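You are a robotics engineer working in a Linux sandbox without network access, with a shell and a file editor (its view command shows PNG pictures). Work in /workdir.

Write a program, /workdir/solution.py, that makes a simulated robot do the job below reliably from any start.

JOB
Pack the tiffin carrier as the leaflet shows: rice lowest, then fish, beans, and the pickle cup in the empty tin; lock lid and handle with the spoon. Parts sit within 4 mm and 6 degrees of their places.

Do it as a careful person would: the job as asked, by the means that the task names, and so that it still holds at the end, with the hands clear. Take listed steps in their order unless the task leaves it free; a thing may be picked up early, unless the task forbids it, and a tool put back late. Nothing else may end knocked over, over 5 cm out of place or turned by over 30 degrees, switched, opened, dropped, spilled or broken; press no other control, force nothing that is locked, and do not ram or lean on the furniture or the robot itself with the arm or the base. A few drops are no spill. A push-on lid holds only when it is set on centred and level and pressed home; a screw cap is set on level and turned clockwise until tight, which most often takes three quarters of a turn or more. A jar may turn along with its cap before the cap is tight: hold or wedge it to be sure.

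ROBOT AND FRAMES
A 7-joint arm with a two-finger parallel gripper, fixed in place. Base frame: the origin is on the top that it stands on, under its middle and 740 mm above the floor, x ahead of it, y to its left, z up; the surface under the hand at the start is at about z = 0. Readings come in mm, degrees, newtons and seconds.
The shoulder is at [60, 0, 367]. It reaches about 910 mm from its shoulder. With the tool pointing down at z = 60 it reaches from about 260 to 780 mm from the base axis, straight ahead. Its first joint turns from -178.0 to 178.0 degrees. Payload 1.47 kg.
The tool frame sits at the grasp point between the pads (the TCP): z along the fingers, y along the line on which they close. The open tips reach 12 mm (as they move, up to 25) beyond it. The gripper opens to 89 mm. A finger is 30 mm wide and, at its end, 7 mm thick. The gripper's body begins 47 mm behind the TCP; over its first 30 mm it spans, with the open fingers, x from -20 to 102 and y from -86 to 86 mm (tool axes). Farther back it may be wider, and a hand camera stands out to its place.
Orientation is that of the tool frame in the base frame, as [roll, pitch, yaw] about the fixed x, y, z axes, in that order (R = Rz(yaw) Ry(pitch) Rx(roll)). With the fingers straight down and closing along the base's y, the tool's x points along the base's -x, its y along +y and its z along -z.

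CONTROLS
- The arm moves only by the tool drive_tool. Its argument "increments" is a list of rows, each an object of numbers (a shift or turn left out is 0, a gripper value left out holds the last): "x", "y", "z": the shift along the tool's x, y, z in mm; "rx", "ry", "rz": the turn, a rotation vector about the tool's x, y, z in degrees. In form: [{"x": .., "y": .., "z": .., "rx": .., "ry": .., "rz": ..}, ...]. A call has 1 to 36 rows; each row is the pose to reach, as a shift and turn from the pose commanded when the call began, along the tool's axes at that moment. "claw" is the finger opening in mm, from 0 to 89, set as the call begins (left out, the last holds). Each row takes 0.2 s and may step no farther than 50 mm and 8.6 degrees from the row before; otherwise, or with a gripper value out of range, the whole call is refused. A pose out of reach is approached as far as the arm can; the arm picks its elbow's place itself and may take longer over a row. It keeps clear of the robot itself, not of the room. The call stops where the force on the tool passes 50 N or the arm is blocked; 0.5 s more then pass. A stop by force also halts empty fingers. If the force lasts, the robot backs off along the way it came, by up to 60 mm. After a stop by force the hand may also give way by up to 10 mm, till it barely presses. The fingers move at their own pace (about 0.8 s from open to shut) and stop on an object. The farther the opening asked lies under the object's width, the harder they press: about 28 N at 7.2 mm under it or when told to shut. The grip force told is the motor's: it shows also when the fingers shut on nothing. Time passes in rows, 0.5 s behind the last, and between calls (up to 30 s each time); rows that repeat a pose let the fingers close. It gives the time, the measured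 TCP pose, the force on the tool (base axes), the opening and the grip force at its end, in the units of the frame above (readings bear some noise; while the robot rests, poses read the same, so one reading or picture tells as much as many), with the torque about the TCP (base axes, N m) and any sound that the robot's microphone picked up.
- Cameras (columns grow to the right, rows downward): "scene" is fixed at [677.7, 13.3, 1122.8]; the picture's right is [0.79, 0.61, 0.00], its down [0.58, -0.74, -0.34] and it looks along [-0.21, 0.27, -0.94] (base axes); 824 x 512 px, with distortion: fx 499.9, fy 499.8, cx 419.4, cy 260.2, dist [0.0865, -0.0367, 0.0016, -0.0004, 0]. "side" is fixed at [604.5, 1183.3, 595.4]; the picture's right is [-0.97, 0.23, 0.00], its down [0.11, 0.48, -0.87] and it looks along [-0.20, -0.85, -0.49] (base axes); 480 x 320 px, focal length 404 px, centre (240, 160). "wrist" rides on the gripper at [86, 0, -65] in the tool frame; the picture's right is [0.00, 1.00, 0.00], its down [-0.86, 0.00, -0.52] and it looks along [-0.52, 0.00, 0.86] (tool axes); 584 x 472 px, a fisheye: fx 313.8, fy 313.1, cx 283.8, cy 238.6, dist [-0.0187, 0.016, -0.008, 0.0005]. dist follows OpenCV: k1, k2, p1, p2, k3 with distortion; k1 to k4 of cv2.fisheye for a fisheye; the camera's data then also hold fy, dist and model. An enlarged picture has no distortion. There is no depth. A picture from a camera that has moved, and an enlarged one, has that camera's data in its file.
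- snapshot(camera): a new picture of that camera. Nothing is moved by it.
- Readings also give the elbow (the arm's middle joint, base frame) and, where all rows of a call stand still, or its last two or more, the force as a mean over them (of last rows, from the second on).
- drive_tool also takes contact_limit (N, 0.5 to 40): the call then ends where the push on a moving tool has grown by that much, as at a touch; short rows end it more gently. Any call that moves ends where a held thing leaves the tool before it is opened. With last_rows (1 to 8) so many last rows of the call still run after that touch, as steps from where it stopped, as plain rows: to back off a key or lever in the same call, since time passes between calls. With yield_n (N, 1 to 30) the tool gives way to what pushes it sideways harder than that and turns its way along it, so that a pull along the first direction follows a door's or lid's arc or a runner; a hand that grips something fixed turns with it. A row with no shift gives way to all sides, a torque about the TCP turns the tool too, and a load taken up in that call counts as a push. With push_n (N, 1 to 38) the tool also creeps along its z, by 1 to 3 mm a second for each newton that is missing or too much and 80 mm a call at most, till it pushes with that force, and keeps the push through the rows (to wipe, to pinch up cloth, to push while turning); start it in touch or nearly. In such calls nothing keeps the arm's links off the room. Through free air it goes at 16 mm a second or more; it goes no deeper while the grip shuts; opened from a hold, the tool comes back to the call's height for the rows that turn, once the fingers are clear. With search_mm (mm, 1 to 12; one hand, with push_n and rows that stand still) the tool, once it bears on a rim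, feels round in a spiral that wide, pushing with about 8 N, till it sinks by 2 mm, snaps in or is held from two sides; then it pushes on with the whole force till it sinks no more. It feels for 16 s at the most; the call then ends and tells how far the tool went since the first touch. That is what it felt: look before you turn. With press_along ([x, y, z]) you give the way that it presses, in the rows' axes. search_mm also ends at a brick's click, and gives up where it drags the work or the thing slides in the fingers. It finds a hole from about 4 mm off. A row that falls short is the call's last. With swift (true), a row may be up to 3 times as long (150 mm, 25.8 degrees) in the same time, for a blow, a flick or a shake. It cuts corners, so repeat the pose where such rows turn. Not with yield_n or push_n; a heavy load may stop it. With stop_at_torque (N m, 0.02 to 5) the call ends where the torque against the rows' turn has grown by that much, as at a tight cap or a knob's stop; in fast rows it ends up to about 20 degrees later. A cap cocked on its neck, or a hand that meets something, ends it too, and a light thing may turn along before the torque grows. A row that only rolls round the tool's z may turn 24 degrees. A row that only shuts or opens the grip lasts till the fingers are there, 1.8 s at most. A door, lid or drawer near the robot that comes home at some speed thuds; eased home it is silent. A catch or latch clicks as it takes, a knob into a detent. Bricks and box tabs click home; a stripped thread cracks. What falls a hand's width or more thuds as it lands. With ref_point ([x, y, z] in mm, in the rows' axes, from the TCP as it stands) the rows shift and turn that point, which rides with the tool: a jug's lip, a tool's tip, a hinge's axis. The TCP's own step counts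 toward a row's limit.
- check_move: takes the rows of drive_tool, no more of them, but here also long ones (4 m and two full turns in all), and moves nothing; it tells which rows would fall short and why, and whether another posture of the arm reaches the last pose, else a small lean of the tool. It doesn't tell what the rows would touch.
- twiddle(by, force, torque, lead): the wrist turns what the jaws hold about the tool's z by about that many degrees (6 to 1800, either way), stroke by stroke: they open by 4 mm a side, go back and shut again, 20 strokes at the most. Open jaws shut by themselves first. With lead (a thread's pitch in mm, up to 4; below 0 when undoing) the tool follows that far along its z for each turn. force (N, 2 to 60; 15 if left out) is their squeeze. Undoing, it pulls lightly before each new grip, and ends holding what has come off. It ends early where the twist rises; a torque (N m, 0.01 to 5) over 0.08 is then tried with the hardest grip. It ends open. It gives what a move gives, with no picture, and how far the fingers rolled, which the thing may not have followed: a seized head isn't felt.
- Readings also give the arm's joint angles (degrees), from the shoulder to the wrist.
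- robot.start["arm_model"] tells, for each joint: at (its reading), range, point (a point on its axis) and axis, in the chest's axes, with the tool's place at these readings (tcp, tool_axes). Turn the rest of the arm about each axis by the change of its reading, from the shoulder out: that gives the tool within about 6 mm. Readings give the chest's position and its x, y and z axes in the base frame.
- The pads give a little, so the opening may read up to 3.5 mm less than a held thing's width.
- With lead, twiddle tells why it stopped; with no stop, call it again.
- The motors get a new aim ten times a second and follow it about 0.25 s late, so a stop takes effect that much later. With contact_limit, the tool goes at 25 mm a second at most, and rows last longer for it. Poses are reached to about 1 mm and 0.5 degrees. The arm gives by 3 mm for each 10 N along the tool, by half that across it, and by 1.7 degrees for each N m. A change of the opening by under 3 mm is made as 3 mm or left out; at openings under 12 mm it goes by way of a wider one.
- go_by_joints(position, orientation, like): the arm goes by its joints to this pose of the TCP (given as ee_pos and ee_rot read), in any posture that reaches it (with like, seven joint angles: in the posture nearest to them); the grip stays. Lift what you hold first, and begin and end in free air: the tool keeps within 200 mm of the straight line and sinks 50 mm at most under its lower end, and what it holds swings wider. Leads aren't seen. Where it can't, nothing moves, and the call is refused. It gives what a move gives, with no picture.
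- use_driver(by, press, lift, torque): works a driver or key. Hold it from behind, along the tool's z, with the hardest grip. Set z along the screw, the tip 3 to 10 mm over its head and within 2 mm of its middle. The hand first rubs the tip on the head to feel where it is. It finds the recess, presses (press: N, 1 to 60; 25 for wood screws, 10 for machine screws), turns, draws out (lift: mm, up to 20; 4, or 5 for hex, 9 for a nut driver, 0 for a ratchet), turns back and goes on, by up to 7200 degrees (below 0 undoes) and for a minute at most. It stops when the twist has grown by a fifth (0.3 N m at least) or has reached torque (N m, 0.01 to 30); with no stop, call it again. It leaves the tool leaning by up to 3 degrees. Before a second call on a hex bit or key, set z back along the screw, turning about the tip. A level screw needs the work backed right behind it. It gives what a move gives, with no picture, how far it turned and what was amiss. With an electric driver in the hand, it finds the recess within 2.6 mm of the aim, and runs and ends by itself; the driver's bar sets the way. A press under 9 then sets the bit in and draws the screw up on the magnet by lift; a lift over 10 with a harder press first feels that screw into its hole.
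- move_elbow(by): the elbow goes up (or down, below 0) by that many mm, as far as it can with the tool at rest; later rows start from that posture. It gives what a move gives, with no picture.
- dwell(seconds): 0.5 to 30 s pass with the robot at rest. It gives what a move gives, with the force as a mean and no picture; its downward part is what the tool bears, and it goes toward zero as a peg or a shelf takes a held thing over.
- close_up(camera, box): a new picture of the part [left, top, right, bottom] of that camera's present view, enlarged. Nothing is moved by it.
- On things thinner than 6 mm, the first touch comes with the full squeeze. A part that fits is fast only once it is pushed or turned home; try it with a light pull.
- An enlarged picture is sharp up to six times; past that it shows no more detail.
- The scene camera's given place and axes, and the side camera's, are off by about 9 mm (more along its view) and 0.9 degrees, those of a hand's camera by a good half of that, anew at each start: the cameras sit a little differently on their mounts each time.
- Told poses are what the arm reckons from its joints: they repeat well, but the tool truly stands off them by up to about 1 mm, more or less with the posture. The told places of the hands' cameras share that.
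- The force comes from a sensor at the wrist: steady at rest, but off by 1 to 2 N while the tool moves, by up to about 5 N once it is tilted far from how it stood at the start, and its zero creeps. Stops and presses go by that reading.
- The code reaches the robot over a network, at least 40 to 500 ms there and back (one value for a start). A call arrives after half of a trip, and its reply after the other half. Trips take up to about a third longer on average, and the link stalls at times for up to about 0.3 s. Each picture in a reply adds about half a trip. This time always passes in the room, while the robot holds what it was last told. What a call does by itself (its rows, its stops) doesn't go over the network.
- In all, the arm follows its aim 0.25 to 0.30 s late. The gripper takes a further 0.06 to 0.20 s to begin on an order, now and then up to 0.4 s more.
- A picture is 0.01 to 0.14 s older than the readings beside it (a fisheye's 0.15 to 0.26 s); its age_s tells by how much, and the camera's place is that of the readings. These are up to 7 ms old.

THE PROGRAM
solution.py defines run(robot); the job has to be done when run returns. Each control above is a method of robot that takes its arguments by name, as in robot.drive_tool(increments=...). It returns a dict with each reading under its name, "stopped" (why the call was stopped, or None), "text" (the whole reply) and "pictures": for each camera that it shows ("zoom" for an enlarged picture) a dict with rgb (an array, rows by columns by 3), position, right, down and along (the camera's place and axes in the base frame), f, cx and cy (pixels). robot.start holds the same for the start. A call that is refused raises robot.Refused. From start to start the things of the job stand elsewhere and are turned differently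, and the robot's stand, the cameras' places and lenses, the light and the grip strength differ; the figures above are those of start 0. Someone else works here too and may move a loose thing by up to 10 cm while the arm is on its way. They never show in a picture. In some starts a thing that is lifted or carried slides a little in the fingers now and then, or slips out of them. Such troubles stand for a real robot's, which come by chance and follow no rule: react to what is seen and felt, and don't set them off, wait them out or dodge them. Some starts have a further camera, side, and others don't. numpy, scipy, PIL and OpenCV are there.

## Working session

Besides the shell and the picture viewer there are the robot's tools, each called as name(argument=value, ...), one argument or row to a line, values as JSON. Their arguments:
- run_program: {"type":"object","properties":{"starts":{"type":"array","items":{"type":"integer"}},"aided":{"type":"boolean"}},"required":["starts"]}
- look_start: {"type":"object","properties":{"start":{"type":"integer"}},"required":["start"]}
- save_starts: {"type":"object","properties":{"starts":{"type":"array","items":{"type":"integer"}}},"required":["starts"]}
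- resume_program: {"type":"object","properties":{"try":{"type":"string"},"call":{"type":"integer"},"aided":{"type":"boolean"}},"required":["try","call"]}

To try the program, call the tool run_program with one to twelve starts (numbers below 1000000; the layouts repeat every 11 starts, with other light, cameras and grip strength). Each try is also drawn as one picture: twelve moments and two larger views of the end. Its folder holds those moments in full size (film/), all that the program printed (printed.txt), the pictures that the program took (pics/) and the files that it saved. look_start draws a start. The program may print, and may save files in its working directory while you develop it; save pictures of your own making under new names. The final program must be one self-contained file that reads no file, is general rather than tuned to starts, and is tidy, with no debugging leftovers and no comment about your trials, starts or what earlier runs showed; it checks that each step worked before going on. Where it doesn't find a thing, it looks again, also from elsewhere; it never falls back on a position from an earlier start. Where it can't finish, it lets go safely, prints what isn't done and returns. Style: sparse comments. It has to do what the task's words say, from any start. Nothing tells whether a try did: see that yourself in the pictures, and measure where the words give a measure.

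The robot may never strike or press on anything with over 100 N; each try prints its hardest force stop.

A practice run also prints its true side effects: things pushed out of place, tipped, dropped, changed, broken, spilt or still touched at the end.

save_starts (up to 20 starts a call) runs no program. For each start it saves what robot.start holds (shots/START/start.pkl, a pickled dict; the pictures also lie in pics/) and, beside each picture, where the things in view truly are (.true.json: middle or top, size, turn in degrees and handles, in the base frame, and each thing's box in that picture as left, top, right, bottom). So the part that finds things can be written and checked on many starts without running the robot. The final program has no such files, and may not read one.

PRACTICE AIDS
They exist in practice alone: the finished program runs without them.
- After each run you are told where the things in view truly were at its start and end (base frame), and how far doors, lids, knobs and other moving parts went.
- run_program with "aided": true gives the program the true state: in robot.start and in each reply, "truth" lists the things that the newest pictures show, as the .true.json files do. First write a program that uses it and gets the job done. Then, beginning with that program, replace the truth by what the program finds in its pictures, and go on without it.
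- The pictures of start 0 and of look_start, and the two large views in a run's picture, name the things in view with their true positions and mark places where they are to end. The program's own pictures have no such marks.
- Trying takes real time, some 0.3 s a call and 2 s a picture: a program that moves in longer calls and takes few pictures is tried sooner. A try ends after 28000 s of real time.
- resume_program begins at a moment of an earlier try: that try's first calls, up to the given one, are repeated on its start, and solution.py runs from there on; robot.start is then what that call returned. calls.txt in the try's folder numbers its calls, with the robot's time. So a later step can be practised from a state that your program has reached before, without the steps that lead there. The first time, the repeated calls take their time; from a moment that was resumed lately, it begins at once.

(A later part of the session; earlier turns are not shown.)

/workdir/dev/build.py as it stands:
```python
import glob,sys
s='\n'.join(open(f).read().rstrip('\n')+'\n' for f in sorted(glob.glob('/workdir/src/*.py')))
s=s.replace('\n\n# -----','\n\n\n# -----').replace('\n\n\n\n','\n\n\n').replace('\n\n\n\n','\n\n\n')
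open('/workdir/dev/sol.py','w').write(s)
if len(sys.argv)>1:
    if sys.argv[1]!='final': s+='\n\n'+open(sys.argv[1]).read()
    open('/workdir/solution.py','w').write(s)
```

```bash
cd /workdir; sed -n 340,680p src/g_job.py
```

```text
        self.grab(name, grip)
        self.arm.line(lifted(self.arm.tool, 222 - self.at[name][2, 3] if self.on_carrier(name) else 20), 6)

    def still_held(self):
        return abs(self.arm.opening - self.grip.width) < 3

    def check_grasp(self):
        """Measures how the part sits in the fingers; gives how far that has changed."""
        arm, shape = self.arm, SHAPES[self.held]
        if not self.still_held():
            raise Trouble(f'the {self.held} slipped out')
        guess, pads = arm.tool @ self.grasp, arm.tool @ pose(z=14)
        view = arm.close_up(apply(guess, shape.edges[:, :3]), 12)
        view.blockers += self.solids('frame')
        for wide in (1, 3):
            guesses = [lifted(pads @ pose(pitch=pitch, roll=roll) @ inv(pads) @ guess, -drop)
                       for (pitch, roll), drop in product(((0, 0), (5, 0), (-5, 0), (0, 4), (0, -4)), (0, 4, 8))]
            result = fit_best(view, shape, guesses, wide * np.array([1.5, 0.5, 1.5, 1, 1.5, 1]), inv(guess) @ pads)
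            if result.support > SURE + 0.12:
                break
        if result.support < SURE:
            raise Trouble(f'the {self.held} is not seen in the fingers')
        self.grasp = inv(arm.tool) @ result.pose
        return norm(apply(guess, shape.edges[:, :3]) - apply(result.pose, shape.edges[:, :3]), axis=1).max()

    def open_spots(self, name):
        """Flat poses at a few places on the table that have room around them and are not far from the part."""
        points = from_polar([(b, r, 10, 0, 0, 0) for b, r in product(range(-100, 101, 5), range(260, 640, 30))])[:, :3, 3]
        size = max(norm(hull(s)[:, :2], axis=1).max() for s in SHAPES[name].solids)
        free = np.min([gap(s, points + [0, 0, z]) for solids, _ in self.around(name) for s in solids for z in (0, 70)], 0)
        price = (4 * brink(self.sides, points) + norm(points - self.at[name][:3, 3], axis=1) / 250
                 - np.minimum(free - size, 120) / 40 + BLOCKED * (free < size + 15))
        spots = []
        while len(spots) < 8 and price.min() < BLOCKED / 2:
            spots.append(points[price.argmin()])
            price[norm(points - spots[-1], axis=1) < 90] = BLOCKED
        if not spots:
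            raise Trouble(f'there is no room for the {name}')
        return np.array([pose(x, y, -2.5 * (name == 'spoon'), yaw) for (x, y, _), yaw in product(spots, range(0, 360, 20))])

    def way_cost(self, name, places, grip, way):
        return np.max([self.reach_cost(name, places @ tool, grip) for tool in way], 0)

    def prospect(self, name, places, spots=None):
        """How hard it will be to pack the part from each of these places, or to right it at one of the spots."""
        if spots is None:
            ends = [(grip, self.packing_cost(name, grip)) for grip in PARTS[name].grips]
        else:
            ends = [(grip, self.way_cost(name, spots, grip, grip.righting).min()) for grip in PARTS[name].fallen if grip.righting]
        return np.min([self.reach_cost(name, places @ grip.tool, grip) + cost for grip, cost in ends], 0).clip(0, 10)

    def find_mouth(self):
        """Looks at one end of the fallen cup to learn whether it is the open one."""
        lie, room = FALLEN['cup'].lie, self.room()
        middle = self.at['cup'] @ inv(lie)
        tools = [middle @ pose(yaw=yaw) @ hold(0, 0, 130, 0, 0, lean) for yaw, lean in product((0, 180), (0, 20))]
        self.travel(min(tools, key=room.cost))
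        near_end = pose(*middle[:3, 3], heading(self.arm.tool))
        view = self.arm.snapshot()
        red = sample(view.colours['red'], view.project(apply(near_end @ lie, circle(6, 26)))[None]).mean()
        self.at['cup'] = near_end @ pose(yaw=180 * (red < 0.3)) @ lie

    def rescue(self, name):
        """Moves a part that can't be packed from where it lies to a better place, and rights it if it can."""
        part, fallen, homes = PARTS[name], self.fallen(name), []
        if name == 'spoon':
            with suppress(Trouble):
                self.find('rest')
                homes = [self.at['rest'] @ pose(yaw=yaw) @ pose(13, 0, 18.5 if fallen else 14) for yaw in (0, 180)]
        if name == 'cup' and fallen:
            self.find_mouth()
        spots = self.open_spots(name)
        alike = np.array([*spots, *homes]) @ self.shape(name).lie
        prospects = [self.prospect(name, spots), 20 + self.prospect(name, alike, spots)] if fallen else [None, self.prospect(name, alike)]
        options = [(np.inf, None, None, None)]
        for cost, grip in self.ranked(name, part.fallen if fallen else part.grips + part.spare)[:12]:
            for places, way, prospect in zip((spots, alike), (grip.righting, [grip.tool]), prospects):
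                if way:
                    tried = sum(np.exp(-norm(places[:, :3] - T[:3], axis=(1, 2)) / 60) for T in [self.at[name], *self.tried])
                    costs = (cost + self.way_cost(name, places, grip, way) + prospect + 2 * tried
                             + norm(places[:, :2, 3] - self.at[name][:2, 3], axis=1) / 500)
                    options.append((costs.min(), grip, places[costs.argmin()], way))
        cost, grip, place, way = cheapest(options)
        if cost >= BLOCKED:
            raise Trouble(f'the {name} is out of reach')
        self.tried.append(place)
        self.take(name, grip)
        self.set_down(place, way)

    # ---- placing

    def let_go(self, place):
        self.arm.grip(self.grip.release)
        self.at[self.held], self.held = place, None

    def set_down(self, place, way):
        """Puts the held part down; way has the tool's poses in the part's frame, from the first touch on."""
        arm = self.arm
        self.travel(lifted(place @ way[0], 20))
        arm.line(lifted(place @ way[0], -1 - self.grip.creep), 2, contact_limit=3)
        for tool in way[1:]:
            arm.line(place @ tool, 4, contact_limit=6)
        self.let_go(place)
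        back = -arm.tool[:3, 2]
        arm.line(pose(*50 * back * [1, 1, back[2] > 0.5]) @ arm.tool, 6)

    def sight(self, goal):
        """Measures the frame afresh on the way to this tool pose, from where the load doesn't hide it."""
        for attempt in range(3):
            frame, solids, room, options = self.at['frame'], self.solids('frame'), self.room(), []
            points = apply(frame, SHAPES['frame'].edges[::3, :3])
            offsets = (product((60, 100, 140), (-150, -110, 110, 150), (15, 45)) if self.held == 'spoon' else
                       product((-20, -50, -80), (-70, -35, 0, 35, 70), (15, 45)))
            for x, y, z in offsets:
                tool = goal.copy()
                tool[:3, 3] = (pose(*frame[:2, 3], goal[2, 3] + z, heading(goal)) @ pose(x, y))[:3, 3]
                seen = self.arm.preview(tool, self.load()).sees(points, solids).mean()
                way = apart(tool, goal)[0] + apart(tool, self.arm.tool)[0] / 2
                options.append((0.3 * room.cost(tool) - 4 * seen + way / 250 + brink(self.sides, tool[:3, 3]), tool))
            self.travel(sorted(options, key=lambda option: option[0])[4 * attempt][1])
            if self.measure('frame') or self.spot('frame'):
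                return
        raise Trouble('the frame is not to be seen')

    def aim(self, place, point=(0, 0, 0)):
        """Brings the held part to a pose, following any slide in the fingers; most exactly at this point of it."""
        arm = self.arm
        for _ in range(3):
            arm.settle(place @ inv(self.grasp), 8)
            if self.check_grasp() < 1.2:
                break
        else:
            arm.settle(place @ inv(self.grasp), 8)
        for _ in range(3):
            miss = (place - arm.tool @ self.grasp)[:3] @ [*point, 1]
            if norm(miss) > 0.35 and not arm.line(pose(*miss) @ arm.tool):
                raise Trouble('the arm was stopped')

    def approach(self, name):
        """Carries the held part to the start of its way into the carrier; gives that way."""
        for _ in range(3):
            frame = self.at['frame']
            cost, way = self.placing(name, self.grasp, self.grip.release)
            if cost >= BLOCKED:
                raise Trouble(f'no way to bring the {name} into the carrier')
            self.sight(frame @ way[0] @ inv(self.grasp))
            self.check_grasp()
            if max(apart(frame, self.at['frame'])) < 10:
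                if name == 'spoon':
                    self.travel(self.at['frame'] @ way[0] @ inv(self.grasp))
                self.aim(self.at['frame'] @ way[0])
                return way
        raise Trouble('the frame keeps moving')

    def lower(self, name):
        """Lowers the held part over the uprights onto its seat and lets it go."""
        arm = self.arm
        for _ in range(4):
            seat = self.at['frame'] @ self.approach(name)[-1]
            start, height = arm.tool, seat[2, 3]
            goal = lifted(start, height - (start @ self.grasp)[2, 3])
            try:
                for above, step, limit in ((max(165 - height, 6), 3, 4), (6, 5, 4), (5, 1, 4), (-4, 1.5, 5)):
                    if not arm.line(lifted(goal, above), step, contact_limit=limit):
                        break
                if (arm.tool @ self.grasp)[2, 3] > height + 2 or not self.still_held():
                    self.check_grasp()
                if (arm.tool @ self.grasp)[2, 3] < height + 2:
                    return self.let_go(seat)
            finally:
                arm.line(lifted(arm.tool, start[2, 3] - arm.tool[2, 3]), 5 if self.held else 12)
        raise Trouble(f'the {name} does not go down')

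    def slide(self, side, pitch, depth, step, limit):
        """Moves the held spoon along its way through the windows; False if it meets something."""
        arm, frame, force = self.arm, self.at['frame'], self.arm.force
        start = -(inv(frame @ pose(yaw=side) @ WINDOW) @ arm.tool @ self.grasp @ pose(TIP, 0, 6.25))[0, 3]
        held = inv(frame @ threaded(side, pitch, start)) @ arm.tool
        depths = np.linspace(start, depth, int(abs(depth - start) / step) + 2)[1:]
        return (arm.drive([frame @ threaded(side, pitch, d) @ held for d in depths], contact_limit=limit)
                and norm((arm.force - force)[:2]) < limit - 0.5)

    def thread(self):
        """Brings the held spoon's tip through both windows; gives the side from which."""
        for rise in (0.5, -1, 2, 0.5):
            way = self.approach('spoon')
            side, pitch = heading(way[-1]), -np.degrees(np.arcsin(way[0][2, 0]))
            self.sight_window(side)
            with suppress(Trouble):
                for before, through in ((-7, 12), (100, 120)):
                    if not self.slide(side, pitch, before, 4, 3):
                        break
                    raised = pose(BOWL, pitch=rise / 2.9) @ pose(-BOWL)
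                    self.aim(self.at['frame'] @ threaded(side, pitch, before) @ raised, (TIP, 0, 6))
                    if not self.slide(side, pitch, through, 1.5, 3):
                        break
                else:
                    return side
            if not self.still_held():
                raise Trouble('the spoon slipped out')
            self.slide(side, pitch, -22, 3, 15)
        raise Trouble('the spoon does not go through')

    def lock(self):
        """Slides the held spoon through both windows and lets it go."""
        arm = self.arm
        self.slide(self.thread(), 0, SPOON_HOME, 2, 5)
        arm.line(lifted(arm.tool, -1.2), 1)
        self.let_go(arm.tool @ self.grasp)
        arm.line(arm.tool @ pose(z=-45), 6)

    def nudge(self, name):
        """Shifts the cup in its tin, or the spoon in the windows, to its place."""
        arm, place = self.arm, self.at['frame'] @ self.seat(name)
        miss = place[:2, 3] - self.at[name][:2, 3]
        self.nudged.append(name)
        options = self.ranked(name, [grip._replace(opening=grip.release) for grip in PARTS[name].grips])
        if not options:
            raise Trouble(f'the {name} is out of reach')
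        self.grab(name, options[0][1])
        start = arm.tool
        for goal in (lifted(start, 1), pose(*miss, 1) @ start, pose(*miss) @ start):
            arm.line(goal, 1.5, contact_limit=5)
        self.let_go(place)
        arm.line(lifted(arm.tool, 270 - arm.tool[2, 3]), 8)

    def sight_window(self, side):
        """Measures the near window in the same view as the spoon's tip."""
        window = self.at['frame'] @ pose(yaw=side) @ WINDOW
        view = self.arm.close_up(window[None, :3, 3], 32, self.load())
        result = fit(view, SHAPES['frame'].edges, self.carrier().solids, self.at['frame'], [0.3, 1.5, 1, 0, 0, 0], window)
        if result.support > SURE:
            self.at['frame'] = result.pose

    def seat(self, name):
        """Where on the carrier a part belongs, the way round that it is."""
        side = 180 * round((heading(self.at[name]) - heading(self.at['frame'])) / 180)
        return pose(z=PARTS[name].seat, yaw=side) @ pose(SPOON_SHIFT * (name == 'spoon'))

    def check_seat(self, name):
        """Looks at the carrier from above; the part counts as packed only if it sits at its place."""
        shape = SHAPES[name]
        self.at['frame'] = lifted(self.at['frame'], -self.at['frame'][2, 3])
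        self.packed[name] = seat = self.seat(name)
        try:
            self.travel(self.viewpoint('frame'))
            self.measure('frame')
        finally:
            del self.packed[name]
        place = self.at['frame'] @ seat
        view = self.arm.close_up(apply(place, shape.edges[:, :3]), 30 if name == 'cup' else 12)
        view.blockers += self.solids('frame') if name == 'spoon' else moved(UPRIGHTS, self.at['frame'])
        result = max((fit(view, shape.edges, shape.solids, place, [wide, wide, 0.3, 1, 1, 2 * (name != 'cup')])
                      for wide in (2, 8)), key=lambda r: r.support)
        shift, turn = apart(place, result.pose)
        del self.at[name]
        allowed = 2.3 if name in SHIFTY and self.nudged.count(name) < 2 else 3.5
        if result.support > SURE and shift < allowed and turn < 5:
            self.packed[name] = seat
        elif result.support > SURE:
            self.at[name] = result.pose
        return name in self.packed

    # ---- the steps

    def prepare(self):
        arm = self.arm
        arm.line(lifted(arm.tool, 380 - arm.tool[2, 3]), 20)
        score, T = self.candidates(View(self.robot.start['pictures']['scene']), 'frame')[0]
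        self.at['frame'] = T if score > 0.5 else pose(*arm.tool[:2, 3])
        self.persist(self.calibrate)

    def fetch(self, name):
        """Finds a loose part and takes it in a grip that will do for packing."""
        for _ in range(6):
            self.survey()
            self.find(name)
            if name == 'spoon' and 'rest' in self.at and apart(self.at['rest'], self.at[name])[0] < 150:
                self.spot('rest')
            options = [(cost + self.packing_cost(name, grip), grip) for cost, grip in self.ranked(name, PARTS[name].grips)[:12]]
            if options and not self.fallen(name) and cheapest(options)[0] < BLOCKED:
                self.take(name, cheapest(options)[1])
                return self.check_grasp()
            self.rescue(name)
        raise Trouble(f'the {name} is out of reach')

    def pack(self, name):
        for _ in range(4):
            if self.on_carrier(name) and self.check_seat(name):
                return
            if self.on_carrier(name) and name in SHIFTY:
                self.nudge(name)
            else:
                self.fetch(name)
                self.lock() if name == 'spoon' else self.lower(name)
        raise Trouble(f'the {name} does not sit at its place')

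    def persist(self, step):
        for tries_left in reversed(range(8)):
            try:
                return step()
            except (Trouble, self.robot.Refused) as trouble:
                print(f'Trouble: {trouble}.')
                self.free_hand()
                if not tries_left:
                    raise

    def free_hand(self):
        """Sets down what is still held, if possible where it was taken, and draws the hand back."""
        arm = self.arm
        with suppress(Trouble, self.robot.Refused):
            if self.held and self.still_held():
                self.set_down(self.at[self.held], [inv(self.grasp)])
        with suppress(Trouble, self.robot.Refused):
            if self.held and self.still_held():
                arm.line(lifted(arm.tool, -(arm.tool @ self.grasp)[2, 3]), 4, contact_limit=3)
        if self.held:
            name, last = self.held, arm.tool @ self.grasp
            self.let_go(pose(*last[:2, 3], 0, heading(last)))
            self.lost.add(name)
            self.at[name][2, 3] = PARTS[name].seat * self.on_carrier(name)
        with suppress(Trouble, self.robot.Refused):
            backs = np.array([arm.tool @ pose(z=-45 * k) for k in range(6)])
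            clearance = self.room().clearance(backs)[:, :-4].min(1)
            arm.line(backs[np.argmax(np.minimum(clearance, 15))], 8)


def run(robot):
    job = Job(robot)
    try:
        job.prepare()
        for name in PARTS:
            job.persist(lambda: job.pack(name))
        print('The carrier is packed and locked.')
    except (Trouble, robot.Refused) as trouble:
        print(f'Not done ({trouble}):', ', '.join(name for name in PARTS if name not in job.packed))
```

```bash
cd /workdir; python3 dev/build.py dev/dbg.py; wc -l solution.py; cat dev/dbg.py; cat dev/sumry.py
```

```text
1510 solution.py
# ---- development tracing (never part of the final file)
import pickle as _pk, time as _time, inspect as _insp, traceback as _tb
np.set_printoptions(precision=1, suppress=True, linewidth=200)
_LF = [None]; _LAST = [None]; _N = [0]; _J = [None]; _TRUTH = {}; _T0 = _time.time(); _CLK = [0, 0]
_SH = {'carrier frame': 'frame', 'rice tin': 'rice', 'chilli fish tin': 'fish', 'bean tin': 'beans', 'empty tin': 'empty', 'pickle cup': 'cup', 'carrier lid': 'lid', 'carrying handle': 'handle', 'locking spoon': 'spoon', 'spoon rest': 'rest'}
def _show(T): return np.r_[T[:3, 3], Rotation.from_matrix(T[:3, :3]).as_euler('ZYX', degrees=True)]
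_print = print
def _log(*a):
    with open('log.txt', 'a') as f: _print('[%d %.0f]' % (_CLK[1], _CLK[0]), *a, file=f)
def print(*a): _log(*a); _print(*a)
class _Robot:
    def __init__(s, r): s.r = r; s.start = r.start; s.Refused = r.Refused
    def __getattr__(s, k):
        def f(**kw):
            r = getattr(s.r, k)(**kw); _CLK[0] = r.get('clock', _CLK[0]); _CLK[1] += 1
            for t in r.get('truth') or []:
                n = _SH.get(t['name'], t['name']); new = (t['centre'][:2], t['foot_top_z'][0], t['yaw'], t['tilt'])
                if n in _TRUTH and _J[0] and n != _J[0].held and (norm(np.subtract(new[0], _TRUTH[n][0])) > 3 or abs(new[1] - _TRUTH[n][1]) > 3) and n != _LAST[0]:
                    _log('  ** MOVED', n, _TRUTH[n], '->', new)
                _TRUTH[n] = new
            if _J[0] and _J[0].held: _LAST[0] = _J[0].held
            if r.get('stopped') or 'short' in r.get('text', '') or 'sound' in r.get('text', '') or 'heard' in r.get('text', ''):
                _log('  !', k, r.get('stopped'), [l for l in r['text'].split('\n') if 'short' in l or 'sound' in l or 'heard' in l], r['ee_pos'], 'F', r['ft_force'], 'w', r['grip_width'], 'q', np.round(r['joint angles']))
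            if k in ('move_elbow', 'go_by_joints'): _log('  ', k, np.round(r['joint angles']))
            return r
        return f
_fit = fit
def fit(view, edges, solids, guess, spread, pivot=None):
    r = _fit(view, edges, solids, guess, spread, pivot)
    who = [f.function for f in _insp.stack(0)[1:6] if f.function[0] not in '<_']
    if not hasattr(view, 'n'):
        _N[0] += 1; view.n = _N[0]; view.fits = []
    view.fits.append(dict(edges=edges, solids=[tuple(s) for s in solids], guess=guess, spread=spread, pivot=pivot, fit=tuple(r), who=who))
    p = dict(view.picture); p['rgb'] = cv2.imencode('.jpg', p['rgb'], [1, 98, cv2.IMWRITE_JPEG_SAMPLING_FACTOR, cv2.IMWRITE_JPEG_SAMPLING_FACTOR_444])[1]
    j = _J[0]
    _pk.dump(dict(pic=p, camera=view.camera, blockers=[tuple(s) for s in view.blockers], fits=view.fits, tool=j.arm.tool, held=j.held, packed=list(j.packed), truth=dict(_TRUTH)), open('v%03d.pkl' % view.n, 'wb'))
    _LF[0] = r
    return r
def _wrap(cls, name, after):
    old = getattr(cls, name)
    def new(self, *a, **k):
        try: r = old(self, *a, **k)
        except Trouble as e:
            _log('  x', name, e); raise
        after(self, r, *a, **k); return r
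    setattr(cls, name, new)
def _lastfit(): return _LF[0]
_fs = fit_spoon
def fit_spoon(*a):
    _LF[0] = _fs(*a); return _LF[0]
def _m(j, r, name, *a, **k): _log('measure', name, 'v%d' % _N[0], '%.2f' % _LF[0].support, _show(_LF[0].pose)[:6 if name == 'spoon' or j.fallen(name) else 4], _TRUTH.get(name, ''))
_wrap(Job, 'measure', _m)
_sv = Job.survey
def _s(j, *a):
    old = dict(j.at); _sv(j, *a)
    ch = {n: (T[:2, 3].round().tolist(), round(heading(T))) for n, T in j.at.items() if n not in old or old[n] is not T}
    bad = {n: (T[:2, 3].round().tolist(), _TRUTH[n][0]) for n, T in j.at.items() if n in _TRUTH and n != j.held and norm(T[:2, 3] - _TRUTH[n][0]) > (45 if j.fallen(n) else 25)}
    _log('survey', ch)
    if bad: _log('  ** WRONG', bad)
Job.survey = _s
_wrap(Job, 'calibrate', lambda j, r: _log('calib', untwist(j.arm.correction) * [1, 1, 1, 10, 10, 10], _show(j.at['frame'])[:4]))
_wrap(Job, 'check_grasp', lambda j, r: _log('grasp', j.held, 'v%d' % _N[0], '%.2f d=%.1f' % (_LF[0].support, r), 'off', untwist(j.grasp @ j._grip), 'at', _show(j.arm.tool @ j.grasp), _TRUTH.get(j.held, ''), 'F', j.arm.force, 'w', j.arm.opening))
_take = Job.grab
def _t(j, name, grip):
    j._grip = grip.tool; _log('take', name, 'polar', polar(j.at[name] @ grip.tool), 'grip', _show(grip.tool)); return _take(j, name, grip)
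Job.grab = _t
_lg = Job.let_go
def _l(j, *a):
    _log('let go', j.held, _show(inv(j.at['frame']) @ j.arm.tool @ j.grasp), 'F', j.arm.force, 'w', j.arm.opening, 'q', np.round(j.arm.joints)); _lg(j, *a)
Job.let_go = _l
_ap = apart
def apart(A, B):
    if _insp.stack(0)[1].function == 'check_seat': _log('seat v%d %.2f' % (_N[0], _LF[0].support), untwist(inv(A) @ B))
    return _ap(A, B)
_wrap(Job, 'sight_window', lambda j, r, *a: _log('window v%d' % _N[0], '%.2f' % _LF[0].support, _show(j.at['frame'])[:4], 'polar', polar(j.arm.tool)))
_sd = Job.set_down
def _d(j, place, way):
    _log('set down', j.held, _show(place), 'polar', polar(place @ way[0]), 'w', j.arm.opening); return _sd(j, place, way)
Job.set_down = _d
_cand = Job.candidates
def _c(j, view, name):
    r = _cand(j, view, name)
    if not hasattr(view, 'sc'):
        view.sc = []; _N[0] += 1; view.k = _N[0]
        p = dict(view.picture); p['rgb'] = cv2.imencode('.jpg', p['rgb'], [1, 98, cv2.IMWRITE_JPEG_SAMPLING_FACTOR, cv2.IMWRITE_JPEG_SAMPLING_FACTOR_444])[1]
        _pk.dump(dict(pic=p, camera=view.camera, blockers=[tuple(s) for s in view.blockers], fits=[], tool=j.arm.tool, held=j.held, packed=list(j.packed), truth=dict(_TRUTH)), open('v%03d.pkl' % view.k, 'wb'))
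    view.sc.append('%s %.2f' % (name, r[0][0]))
    if name == 'leaflet' or 'nearby' in [f.function for f in _insp.stack(0)[1:3]]: _log('search v%d' % view.k, view.picture.get('model'), *view.sc)
    return r
Job.candidates = _c
_init = Job.__init__
def _i(j, robot): _J[0] = j; _init(j, robot)
Job.__init__ = _i
_run = run
def run(robot):
    try: _run(_Robot(robot))
    except Exception: print(_tb.format_exc())
    _log('real time %.0f' % (_time.time() - _T0))
# sumry.py RUN : compact per-start summary from traced logs
import sys,glob,re
for d in sorted(glob.glob(f'/workdir/runs/{sys.argv[1]}_start*'),key=lambda s:int(s.split('start')[-1])):
    k=int(d.split('start')[-1]); L=open(d+'/log.txt').read().split('\n')
    ev=[]
    for l in L:
        m=re.match(r'\[(\d+) (\d+)\] +(.*)',l)
        if not m: 
            if 'Error' in l: ev.append('CRASH '+l)
            continue
        t=m[3]
        if t.startswith('** MOVED'):
            n=t.split()[2]; v=[float(x) for x in re.findall(r'-?\d+\.?\d*',t)]
            dd=((v[0]-v[5])**2+(v[1]-v[6])**2)**.5
            if n in('frame','leaflet','rest') or dd>12: ev.append(f'{m[1]}:mv {n} {dd:.0f}'+(f' tilt{v[9]:.0f}' if v[9]>8 else ''))
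        elif t.startswith('** WRONG'): ev.append(f"{m[1]}:wrong {','.join(re.findall(r'[a-z]{3,}',t[8:]))}")
        elif 'left the tool' in t: ev.append(f'{m[1]}:SLIP')
        elif 'blocked' in t or 'passed' in t: ev.append(f'{m[1]}:BLOCK')
        elif t.startswith('Trouble') or t.startswith('Not done'): ev.append(f'{m[1]}:{t[:60]}')
        elif t.startswith('set down'): ev.append(f'{m[1]}:down {t.split()[2]}')
        elif t.startswith('The carrier'): ev.append(f'OK {m[2]}s')
    print(k,f'L{k%11}',' | '.join(ev[:14]+ev[-1:]*(len(ev)>14)))
```

run_program(
  starts=[70,81],
  aided=true,
)

```text
start 70: the program ran to its end; ended at 836 s after 352 calls; force stops 0; side effects: none; picture: runs/031_start70/film.png
truly, at the start (base frame, mm): carrier frame middle [489.0, -241.0, 106.0], turned 140.0 degrees; rice tin middle [183.0, -179.0, 23.0], turned 141.0 degrees; chilli fish tin middle [705.0, -524.0, 23.0], turned -131.0 degrees; bean tin middle [410.0, -92.0, 23.0], turned 140.0 degrees; empty tin middle [629.0, -368.0, 23.0], turned 158.0 degrees; pickle cup middle [358.0, -270.0, 15.0], turned 119.0 degrees; carrier lid middle [257.0, 84.0, 13.0], turned -44.0 degrees; carrying handle middle [493.0, -460.0, 30.0], turned 20.0 degrees; locking spoon middle [287.0, -376.0, 19.0], turned -54.0 degrees; spoon rest middle [280.0, -366.0, 10.0], turned -54.0 degrees
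truly, at the end (base frame, mm): carrier frame middle [489.0, -241.0, 106.0], turned 139.0 degrees; rice tin middle [489.0, -240.0, 27.0], turned 139.0 degrees; chilli fish tin middle [489.0, -241.0, 67.0], turned -41.0 degrees; bean tin middle [490.0, -241.0, 107.0], turned 139.0 degrees; empty tin middle [490.0, -241.0, 147.0], turned 140.0 degrees; pickle cup middle [490.0, -242.0, 144.0], turned -161.0 degrees; carrier lid middle [489.0, -241.0, 177.0], turned -41.0 degrees; carrying handle middle [490.0, -242.0, 207.0], turned -41.0 degrees; locking spoon middle [500.0, -251.0, 190.0], turned -41.0 degrees; spoon rest middle [280.0, -366.0, 10.0], turned -54.0 degrees; leaflet middle [786.0, -114.0, 133.0], turned -35.0 degrees
The carrier is packed and locked.

start 81: the program ran to its end; ended at 1832 s after 661 calls; force stops 0; side effects: none; picture: runs/031_start81/film.png
truly, at the start (base frame, mm): carrier frame middle [489.0, -241.0, 106.0], turned 140.0 degrees; rice tin middle [183.0, -179.0, 23.0], turned 141.0 degrees; chilli fish tin middle [705.0, -524.0, 23.0], turned -131.0 degrees; bean tin middle [410.0, -92.0, 23.0], turned 140.0 degrees; empty tin middle [629.0, -368.0, 23.0], turned 158.0 degrees; pickle cup middle [358.0, -270.0, 15.0], turned 119.0 degrees; carrier lid middle [257.0, 84.0, 13.0], turned -44.0 degrees; carrying handle middle [493.0, -460.0, 30.0], turned 20.0 degrees; locking spoon middle [287.0, -376.0, 19.0], turned -54.0 degrees; spoon rest middle [280.0, -366.0, 10.0], turned -54.0 degrees; leaflet middle [786.0, -114.0, 133.0], turned -35.0 degrees
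truly, at the end (base frame, mm): carrier frame middle [489.0, -240.0, 106.0], turned 141.0 degrees; rice tin middle [489.0, -240.0, 27.0], turned 141.0 degrees; chilli fish tin middle [488.0, -240.0, 67.0], turned -40.0 degrees; bean tin middle [488.0, -240.0, 107.0], turned 140.0 degrees; empty tin middle [490.0, -241.0, 147.0], turned 140.0 degrees; pickle cup middle [489.0, -238.0, 144.0], turned -160.0 degrees; carrier lid middle [489.0, -240.0, 177.0], turned -40.0 degrees; carrying handle middle [488.0, -240.0, 207.0], turned -39.0 degrees; locking spoon middle [502.0, -249.0, 190.0], turned -39.0 degrees; spoon rest middle [280.0, -368.0, 10.0], turned -54.0 degrees; leaflet middle [786.0, -114.0, 133.0], turned -35.0 degrees
Trouble: the frame is not to be seen.
Trouble: the arm was stopped.
The carrier is packed and locked.
```

```bash
cd /workdir; python3 dev/sumry.py 031; cat dev/lg; W=200 dev/lg 031_start81 | head -150
```

```text
70 L4 73:down fish | OK 835s
81 L4 82:down fish | 344:Trouble: the frame is not to be seen. | 344:down spoon | 372:down spoon | 407:down spoon | 435:down spoon | 475:down spoon | 504:down spoon | 507:SLIP | 507:Trouble: the arm was stopped. | 531:down spoon | 558:down spoon | 593:down spoon | OK 1830s
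#!/bin/bash
# lg RUN [from-pattern] : compact log
f=$(ls -d /workdir/runs/$1*/ | tail -1)log.txt
sed -n "/${2:-.}/,\$p" $f | sed 's/stopped in row \([0-9]*\): the force.*got/touch row \1/; s/; the commanded pose is now the measured one//; s/  */ /g' | cut -c1-${W:-210}
[4 8] search v2 fisheye frame 0.87 rice 0.82 fish 0.46 beans 0.36 empty 0.72 cup 0.94 lid 0.49 handle 0.90 spoon 0.87 rest 0.44 leaflet 0.19
[4 8] search v3 radial frame 0.44 rice 0.83 fish 0.76 beans 0.40 empty 0.70 cup 0.36 lid 0.26 handle 0.89 spoon 0.80 rest 0.39 leaflet 0.37
[7 25] search v4 fisheye frame 0.86 rice 0.66 fish 0.30 beans 0.77 empty 0.64 cup 0.49 lid 0.80 handle 0.42 spoon 0.34 rest 0.22 leaflet 0.08
[7 25] search v5 radial frame 0.86 rice 0.84 fish 0.76 beans 0.86 empty 0.74 cup 0.94 lid 0.84 handle 0.89 spoon 0.90 rest 0.55 leaflet 0.35
[10 45] search v6 fisheye frame 0.87 rice 0.71 fish 0.66 beans 0.26 empty 0.75 cup 0.61 lid 0.31 handle 0.95 spoon 0.90 rest 0.56 leaflet 0.04
[10 45] search v7 radial frame 0.87 rice 0.85 fish 0.76 beans 0.86 empty 0.73 cup 0.93 lid 0.84 handle 0.89 spoon 0.89 rest 0.56 leaflet 0.36
[13 63] search v8 fisheye frame 0.84 rice 0.67 fish 0.34 beans 0.80 empty 0.66 cup 0.81 lid 0.54 handle 0.62 spoon 0.52 rest 0.28 leaflet 0.09
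[13 63] search v9 radial frame 0.86 rice 0.84 fish 0.76 beans 0.56 empty 0.71 cup 0.92 lid 0.26 handle 0.90 spoon 0.91 rest 0.57 leaflet 0.25
[13 63] survey {'frame': ([478.0, -236.0], 0), 'cup': ([350.0, -266.0], 0), 'handle': ([486.0, -448.0], 16), 'spoon': ([282.0, -368.0], -56), 'rice': ([178.0, -172.0], 0), 'fish': ([702.0, -520.0], 0)
[15 79] search v10 fisheye frame 0.84
[25 104] calib [-0.6 -6.8 -7.2 0.4 -0.7 5.4] [ 488.5 -240.7 0. 140.1]
[27 112] move_elbow [-24. -22. -23. 134. -13. 46. 10.]
[28 112] measure frame v16 0.63 [ 487.6 -241.5 0.3 139.9] ([489.0, -241.0], 0.0, 140.0, 0)
[30 112] search v17 fisheye rice 0.78 fish 0.44 beans 0.42 empty 0.69 cup 0.95 lid 0.53 handle 0.92 spoon 0.85 rest 0.43 leaflet 0.18
[30 112] search v18 radial rice 0.84 fish 0.75 beans 0.34 empty 0.73 cup 0.35 lid 0.25 handle 0.89 spoon 0.83 rest 0.50 leaflet 0.37
[30 112] survey {'frame': ([488.0, -242.0], 140)}
[32 134] move_elbow [ -57. -26. -20. 160. 1. 55. -139.]
[33 134] search v19 fisheye rice 0.79
[34 134] measure rice v20 0.90 [ 183. -179.1 0.2 141.1] ([183.0, -179.0], 0.0, 141.0, 0)
[34 134] take rice polar [-66.7 235.2 54. 27.8 0. -0. ] grip [ -0. 47.4 54. 180. 0. 180. ]
[37 144] measure rice v21 0.81 [ 183.3 -179.1 0.1 141. ] ([183.0, -179.0], 0.0, 141.0, 0)
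[44 158] grasp rice v22 0.84 d=1.3 off [-0.2 0.4 1.2 0.4 0. 0.1] at [ 182.7 -179.7 18.9 140.8 0. -0.2] ([183.0, -180.0], 19.0, 141.0, 0) F [ 0.2 -0.1 -2.4] w 5.6
[46 167] measure frame v23 0.60 [ 488.4 -240.3 0.1 140.1] ([489.0, -241.0], 0.0, 140.0, 0)
[47 167] grasp rice v24 0.68 d=0.6 off [ 0. 0.6 1.1 0. -0. 0. ] at [ 455.6 -154.2 267.2 140.3 -0. 0.6] ([456.0, -154.0], 267.0, 140.0, 1) F [ 0.1 -0.1 -2.4] w 5.6
[51 177] grasp rice v25 0.75 d=0.5 off [ 0.1 0.5 0.6 -0.2 0. -0.1] at [ 488.7 -240.8 222.9 140.6 0.4 0.4] ([489.0, -240.0], 222.0, 141.0, 1) F [ 0.1 -0.2 -2.6] w 5.6
[58 201] ! drive_tool touch row 8 [] [458.9, -276.2, 58.1] F [-0.3, 0.0, -1.6] w 5.6 q [-44. 32. 8. 124. -11. 24. 13.]
[58 201] let go rice [-0.4 -0.3 3.3 0.4 0.3 0.2] F [-0.3 0. -1.6] w 5.6 q [-44. 32. 8. 124. -11. 24. 13.]
[62 211] measure frame v26 0.68 [ 488.7 -240.3 0.4 140.8] ([489.0, -240.0], 0.0, 141.0, 0)
[63 211] seat v27 0.62 [ 0.1 0.1 0. 0. 0.1 -0. ]
[65 216] measure frame v28 0.67 [ 488.3 -241.1 0.6 140.7] ([489.0, -240.0], 0.0, 141.0, 0)
[67 216] search v29 fisheye fish 0.43 beans 0.79 empty 0.68 cup 0.95 lid 0.27 handle 0.91 spoon 0.83 rest 0.42 leaflet 0.18
[67 216] search v30 radial fish 0.76 beans 0.37 empty 0.71 cup 0.36 lid 0.26 handle 0.89 spoon 0.91 rest 0.56 leaflet 0.35
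[67 216] survey {'frame': ([488.0, -241.0], 141)}
[69 234] search v31 fisheye fish 0.68
[70 234] measure fish v32 0.90 [ 704.7 -524.2 0.2 48.9] ([705.0, -524.0], 0.0, -131.0, 0)
[70 234] take fish polar [ -36.7 797.9 58.6 -144.4 40. -0. ] grip [ 32.6 34.9 58.6 130. 40. 180. ]
[76 250] measure fish v33 0.59 [ 705.6 -524.3 -0.2 49.6] ([705.0, -524.0], 0.0, -131.0, 0)
[82 264] set down fish [ 259.2 -167.1 0. 120. 0. 0. ] polar [-45.7 218.5 58.6 -64.3 40. -0. ] w 4.8
[87 282] ! drive_tool touch row 13 [] [213.0, -156.8, 58.0] F [0.5, -0.2, -1.3] w 4.8 q [-73. 20. 6. 153. 35. 44. 9.]
[87 282] let go fish [223.6 87.8 -0.5 -20.4 -0. -0.1] F [ 0.5 -0.2 -1.3] w 4.8 q [-73. 20. 6. 153. 35. 44. 9.]
[93 296] measure frame v34 0.66 [ 488.2 -241.1 0.6 140.6] ([489.0, -240.0], 0.0, 141.0, 0)
[95 296] search v35 fisheye fish 0.36 beans 0.79 empty 0.69 cup 0.95 lid 0.25 handle 0.91 spoon 0.85 rest 0.40 leaflet 0.18
[95 296] search v36 radial fish 0.29 beans 0.39 empty 0.71 cup 0.32 lid 0.27 handle 0.89 spoon 0.91 rest 0.56 leaflet 0.35
[95 296] survey {'frame': ([488.0, -241.0], 141)}
[97 315] search v37 fisheye fish 0.69
[98 315] measure fish v38 0.92 [ 259.5 -167.3 0.3 120.9] ([260.0, -167.0], 0.0, -59.0, 0)
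[98 315] take fish polar [-30.8 279.4 54. -28.3 -0. -0. ] grip [ -0. -47.4 54. 180. 0. 180. ]
[101 326] measure fish v39 0.82 [ 260.1 -167.4 0.4 121.1] ([260.0, -167.0], 0.0, -59.0, 0)
[108 340] grasp fish v40 0.83 d=1.5 off [ 0.3 -0.1 -0.4 -0. -0.1 -0.7] at [ 260.8 -168.2 20.5 122.1 -0.1 0.2] ([260.0, -167.0], 20.0, -58.0, 0) F [ 0.1 -0.1 -2.3] w 5.6
[110 347] measure frame v41 0.69 [ 488.8 -240.1 0.2 140.6] ([489.0, -240.0], 0.0, 141.0, 0)
[111 347] grasp fish v42 0.83 d=0.9 off [-0.2 -0.2 -0.6 0.1 -0.5 -0.5] at [ 396. -226. 267.3 140.6 -0.3 -0.3] ([396.0, -226.0], 267.0, -40.0, 1) F [-0.2 0.1 -2.2] w 5.6
[113 354] grasp fish v43 0.80 d=0.7 off [ 0.1 0.2 -1.1 0.2 -0.6 -0.5] at [ 488.8 -240.5 222.3 140.5 -0. -0.1] ([488.0, -240.0], 221.0, -40.0, 1) F [-0.1 -0.2 -2.2] w 5.6
[120 376] ! drive_tool touch row 7 [] [519.2, -203.9, 97.5] F [-0.1, -0.2, -1.9] w 5.6 q [-52. 32. 28. 120. -27. 33. 35.]
[120 376] let go fish [-0.5 0.4 44.6 -0.1 -0.1 -0. ] F [-0.1 -0.2 -1.9] w 5.6 q [-52. 32. 28. 120. -27. 33. 35.]
[124 386] measure frame v44 0.62 [ 489.1 -240.2 0.1 140.7] ([489.0, -240.0], 0.0, 141.0, 0)
[125 386] seat v45 0.86 [ 0.1 -0. 0.2 -0. -0.1 -0.2]
[127 391] measure frame v46 0.70 [ 488.1 -241.3 0.6 140.7] ([489.0, -240.0], 0.0, 141.0, 0)
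[129 391] search v47 fisheye beans 0.81 empty 0.67 cup 0.95 lid 0.28 handle 0.91 spoon 0.85 rest 0.41 leaflet 0.18
[129 391] search v48 radial beans 0.37 empty 0.70 cup 0.30 lid 0.26 handle 0.89 spoon 0.91 rest 0.56 leaflet 0.35
[129 391] survey {'frame': ([488.0, -241.0], 141)}
[131 412] move_elbow [-10. -19. 14. 158. -15. 38. 89.]
[132 412] search v49 fisheye beans 0.80
[133 412] measure beans v50 0.91 [409.7 -92.3 0.2 140.1] ([410.0, -92.0], 0.0, 140.0, 0)
[133 412] take beans polar [ -8.4 384.2 54. -31.6 0. -0. ] grip [ -0. -47.4 54. 180. 0. 180. ]
[136 419] measure beans v51 0.83 [410.4 -92.4 0.2 140.3] ([410.0, -92.0], 0.0, 140.0, 0)
[143 433] grasp beans v52 0.85 d=0.5 off [ 0. -0.1 0.4 -0.3 0.3 0.1] at [410.2 -92.7 20. 140. 0.1 0.1] ([410.0, -92.0], 20.0, 140.0, 0) F [ 0. -0.1 -2. ] w 5.6
[145 442] measure frame v53 0.63 [ 489.2 -240.3 -0.1 140.7] ([489.0, -240.0], 0.0, 141.0, 0)
[146 442] grasp beans v54 0.84 d=0.7 off [ 0.5 -0.5 0.6 -0.1 -0.1 0.4] at [ 420. -245.3 267.4 140.4 -0.2 -0.2] ([419.0, -245.0], 266.0, 140.0, 1) F [-0.2 -0.3 -1.7] w 5.6
[150 451] grasp beans v55 0.80 d=4.0 off [ 0.3 -0.1 3.8 0.3 0.2 0.4] at [ 490.2 -240.2 217.9 140.9 0.2 -0.6] ([490.0, -240.0], 217.0, 141.0, 1) F [-0.3 -0.5 -2.1] w 5.6
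[154 458] grasp beans v56 0.81 d=0.5 off [ 0.6 -0.1 3.5 0.5 -0.1 0.5] at [ 488.6 -239.7 222.4 140.3 -0.6 0. ] ([489.0, -240.0], 221.0, 140.0, 0) F [ 0. -0.2 -1.9] w 5.6
[161 478] ! drive_tool touch row 7 [] [520.4, -203.9, 141.9] F [-0.1, 0.0, -1.7] w 5.6 q [-21. 23. -3. 120. 2. 38. 14.]
[161 478] let go beans [-0.6 -0.6 84.4 -0.5 -0.6 0. ] F [-0.1 0. -1.7] w 5.6 q [-21. 23. -3. 120. 2. 38. 14.]
[165 487] measure frame v57 0.62 [ 488.9 -240.4 -0.1 140.7] ([489.0, -240.0], 0.0, 141.0, 0)
[166 487] seat v58 0.88 [-0.2 -0.5 0.1 0. 0.1 -0.6]
[168 492] measure frame v59 0.67 [ 488.1 -241.3 0.5 140.6] ([489.0, -240.0], 0.0, 141.0, 0)
[170 492] search v60 fisheye empty 0.66 cup 0.95 lid 0.28 handle 0.91 spoon 0.86 rest 0.41 leaflet 0.19
[170 492] search v61 radial empty 0.71 cup 0.30 lid 0.26 handle 0.89 spoon 0.91 rest 0.56 leaflet 0.35
[170 492] survey {'frame': ([488.0, -241.0], 141)}
[172 511] search v62 fisheye empty 0.50
[173 511] measure empty v63 0.84 [ 629.1 -368.6 0.6 158.2] ([629.0, -368.0], 0.0, 158.0, 0)
[173 511] take empty polar [-36.8 688.8 54. 15. 0. -0. ] grip [ -0. 47.4 54. 180. 0. 180. ]
[176 519] measure empty v64 0.75 [ 629.4 -368.8 0.3 158.2] ([629.0, -368.0], 0.0, 158.0, 0)
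[180 528] grasp empty v65 0.79 d=2.8 off [-0.8 0. 2.6 1. 0.4 0.4] at [ 628.9 -368.9 18.6 157.8 0.2 -0.8] ([629.0, -370.0], 19.0, 158.0, 0) F [-0.2 -0.1 -1.2] w 5.6
[182 537] measure frame v66 0.61 [ 488.9 -240.4 -0. 140.7] ([489.0, -240.0], 0.0, 141.0, 0)
[183 537] grasp empty v67 0.67 d=0.8 off [-0.4 0.2 2. 0.5 0.2 0.2] at [ 477. -172.8 266.2 140.9 -0. 0.5] ([477.0, -173.0], 266.0, 141.0, 1) F [-0.1 -0.3 -1.4] w 5.6
[187 546] grasp empty v68 0.66 d=7.4 off [ 0.4 0.6 7.1 -0.8 0. 0. ] at [ 488. -241.5 216. 140.5 -0.3 0.9] ([488.0, -241.0], 215.0, 140.0, 1) F [-0.2 -0.1 -1.4] w 5.6
[191 553] grasp empty v69 0.65 d=0.5 off [ 0.2 0.2 7.2 -0.7 -0.1 0.1] at [ 489.2 -239.7 222.1 140.5 0. -0. ] ([489.0, -239.0], 222.0, 141.0, 0) F [ 0. 0. -1.1] w 5.6
[198 572] ! drive_tool touch row 7 [] [458.9, -277.4, 185.1] F [-0.2, -0.1, 0.0] w 5.6 q [ -4. 17. -31. 124. 14. 42. -6.]
[198 572] let go empty [ -0.5 0.3 123.9 -0.1 -0.1 -0. ] F [-0.2 -0.1 0. ] w 5.6 q [ -4. 17. -31. 124. 14. 42. -6.]
[202 580] measure frame v70 0.68 [ 488.9 -240.6 0.1 140.6] ([489.0, -240.0], 0.0, 141.0, 0)
[203 580] seat v71 0.80 [-0.3 0.1 0.3 0.1 -0.2 -0.8]
[205 586] measure frame v72 0.70 [ 488. -241.3 0.6 140.6] ([489.0, -240.0], 0.0, 141.0, 0)
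[207 586] search v73 fisheye cup 0.95 lid 0.19 handle 0.91 spoon 0.87 rest 0.41 leaflet 0.17
[207 586] search v74 radial cup 0.30 lid 0.23 handle 0.90 spoon 0.91 rest 0.57 leaflet 0.35
[207 586] survey {'frame': ([488.0, -241.0], 141)}
[209 603] search v75 fisheye cup 0.96
[210 603] measure cup v76 0.70 [ 357.3 -270.3 0.5 0. ] ([358.0, -270.0], 0.0, 119.0, 0)
[210 603] take cup polar [-42.3 401.8 29. -77.7 0. -0. ] grip [ 0. -0. 29. -120. 0. 180.]
[213 614] measure cup v77 0.69 [ 357.5 -271.2 0.7 0. ] ([358.0, -270.0], 0.0, 119.0, 0)
[220 627] grasp cup v78 0.78 d=1.2 off [-0.1 -0.2 -1. -0.3 -0.3 -0. ] at [ 357.4 -271.5 21.2 -0.2 -0.1 0.3] ([358.0, -270.0], 21.0, 119.0, 0) F [-0.2 -0.2 -0.9] w 47.6
[222 635] measure frame v79 0.62 [ 488.8 -240.4 0.1 140.7] ([489.0, -240.0], 0.0, 141.0, 0)
[223 635] grasp cup v80 0.76 d=0.7 off [ 0.1 0.4 -1.4 -0.2 -0.4 -0. ] at [ 404.9 -262.8 236.9 80.4 0.1 0.3] ([404.0, -262.0], 236.0, -160.0, 0) F [-0.1 0.1 -1. ] w 47.6
[227 644] grasp cup v81 0.73 d=0.2 off [-0. 0.3 -1.3 -0.3 -0.3 -0. ] at [ 488.9 -240.1 221.3 80.4 0.1 0.3] ([488.0, -239.0], 220.0, -160.0, 0) F [ 0. -0.1 -0.9] w 47.6
[234 662] ! drive_tool touch row 7 [] [490.0, -239.3, 157.6] F [0.1, 0.1, 0.1] w 47.6 q [-17. 19. -12. 123. 7. 38. 6.]
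[234 662] let go cup [ -0.1 -1.2 129.9 -60.2 0.1 0.3] F [0.1 0.1 0.1] w 47.6 q [-17. 19. -12. 123. 7. 38. 6.]
[238 671] measure frame v82 0.67 [ 488.7 -240.5 -0.3 140.7] ([489.0, -240.0], 0.0, 141.0, 0)
[239 671] seat v83 0.63 [ 1.6 -0.6 -0. 0. 0.2 0. ]
[241 676] measure frame v84 0.69 [ 487.8 -241.3 0.5 140.5] ([489.0, -240.0], 0.0, 141.0, 0)
[243 676] search v85 fisheye lid 0.19 handle 0.92 spoon 0.87 rest 0.41 leaflet 0.16
[243 676] search v86 radial lid 0.23 handle 0.89 spoon 0.90 rest 0.55 leaflet 0.36
[243 676] survey {'frame': ([488.0, -241.0], 140)}
[246 699] search v87 fisheye lid 0.85
[247 699] measure lid v88 0.88 [257.6 83.5 0.6 136.3] ([257.0, 84.0], 0.0, -44.0, 0)
[247 699] take lid polar [ 22.3 217.7 41.6 -36. 12. -0. ] grip [ -3.4 -2. 41.6 -150. 12. -180. ]
[250 710] measure lid v89 0.78 [257.2 83.9 0.4 136.3] ([257.0, 84.0], 0.0, -44.0, 0)
[257 723] grasp lid v90 0.90 d=1.0 off [-0.3 0.4 -0.6 0.4 0.1 0.3] at [256.5 83.8 20.2 136.1 -0.2 -0.2] ([257.0, 84.0], 20.0, -44.0, 0) F [ 0.4 0.2 -1.1] w 17.6
[259 734] measure frame v91 0.64 [ 488.8 -240.8 -0.1 140.5] ([489.0, -240.0], 0.0, 141.0, 0)
[260 734] grasp lid v92 0.86 d=0.9 off [-0.1 0.6 -1.2 0.2 -0.1 0.3] at [ 454.5 -306.8 236.2 140.3 -0.1 0.6] ([455.0, -306.0], 235.0, -40.0, 1) F [ 0.3 0. -1.1] w 17.6
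[264 742] grasp lid v93 0.80 d=0.4 off [ 0.2 0.6 -1. 0.2 -0.1 0.4] at [ 488.9 -240.5 221.8 140.3 0.4 0.1] ([489.0, -240.0], 221.0, -40.0, 1) F [ 0. -0.2 -1.1] w 17.6
[271 759] ! drive_tool touch row 6 [] [492.5, -240.4, 205.1] F [-0.1, -0.1, -0.1] w 17.6 q [ -9. 22. -21. 109. 4. 61. -22.]
[271 759] let go lid [ -0.1 -0.4 164.5 -0.2 0.4 -0. ] F [-0.1 -0.1 -0.1] w 17.6 q [ -9. 22. -21. 109. 4. 61. -22.]
[275 767] measure frame v94 0.61 [ 488.8 -240.4 -0.2 140.7] ([489.0, -240.0], 0.0, 141.0, 0)
[276 767] seat v95 0.85 [ 0.1 -0.4 0.1 0.2 0. -0.5]
[278 772] measure frame v96 0.68 [ 487.9 -241.2 0.6 140.6] ([489.0, -240.0], 0.0, 141.0, 0)
[280 772] search v97 fisheye handle 0.92 spoon 0.86 rest 0.41 leaflet 0.16
[280 772] search v98 radial handle 0.90 spoon 0.91 rest 0.56 leaflet 0.35
[280 772] survey {'frame': ([488.0, -241.0], 141)}
[282 789] search v99 fisheye handle 0.85
[283 789] measure handle v100 0.59 [ 492.8 -459.7 0.3 20.6] ([493.0, -460.0], 0.0, 20.0, 0)
[283 789] take handle polar [-46.7 631.4 60. 67.3 0. -0. ] grip [ 0. 0. 60. 0. 0. 180.]
[286 798] measure handle v101 0.59 [ 493.4 -460. 0.3 20.5] ([493.0, -460.0], 0.0, 20.0, 0)
[293 812] grasp handle v102 0.58 d=1.3 off [ 0.8 0.8 0.4 1. -0.1 0.2] at [ 493.7 -459.7 19.3 20.4 0.1 1. ] ([493.0, -460.0], 19.0, 21.0, 0) F [-0.2 0. -1.3] w 16.8
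[295 821] measure frame v103 0.57 [ 488.5 -240.8 0.4 140.6] ([489.0, -240.0], 0.0, 141.0, 0)
[296 821] grasp handle v104 0.59 d=1.2 off [ 1. 0.9 -0.4 1. -0.4 0.1] at [ 405.5 -264.4 238.7 -39.3 0.5 0.2] ([405.0, -264.0], 237.0, -39.0, 1) F [ 0.2 0.1 -1.1] w 16.4
[300 830] grasp handle v105 0.59 d=1.0 off [ 0.9 0.7 0.1 0.8 -0.1 -0.4] at [ 489.5 -241.7 221.5 -38.9 -0.3 0. ] ([489.0, -241.0], 221.0, -39.0, 1) F [-0.1 -0.2 -1. ] w 16.4
[307 847] ! drive_tool touch row 7 [] [487.7, -239.4, 237.6] F [-0.7, 0.1, 0.3] w 16.4 q [-12. 10. -18. 120. 3. 50. 8.]
[307 847] let go handle [ 0.3 0.1 177.5 -179.5 -0.3 0. ] F [-0.7 0.1 0.3] w 16.4 q [-12. 10. -18. 120. 3. 50. 8.]
[311 855] measure frame v106 0.70 [ 489.2 -240.5 0.1 140.7] ([489.0, -240.0], 0.0, 141.0, 0)
[312 855] seat v107 0.55 [-1. -0.8 0.1 0.1 -0.4 0. ]
[314 860] measure frame v108 0.41 [ 487.5 -241.7 -0.8 140.8] ([489.0, -240.0], 0.0, 141.0, 0)
[315 860] search v109 fisheye frame 0.33
[316 860] measure frame v110 0.40 [ 486.4 -242.7 -0.6 140.7] ([489.0, -240.0], 0.0, 141.0, 0)
[318 860] search v111 fisheye spoon 0.88 rest 0.41 leaflet 0.16
[318 860] search v112 radial spoon 0.91 rest 0.58 leaflet 0.36
[318 860] survey {}
[320 881] search v113 fisheye spoon 0.94
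[321 881] measure spoon v114 0.77 [ 285.9 -375.7 14. -53.8 -0.2 -0.2] ([287.0, -376.0], 15.0, -54.0, 0)
[322 881] search v115 fisheye rest 0.56
[323 881] measure rest v116 0.65 [ 279. -366.7 -0.3 126.1] ([280.0, -366.0], 0.0, -54.0, 0)
[323 881] take spoon polar [-58.2 510.5 35.2 4.4 -0.2 -0.2] grip [ 72.4 0. 21. 0. 0. 180. ]
```

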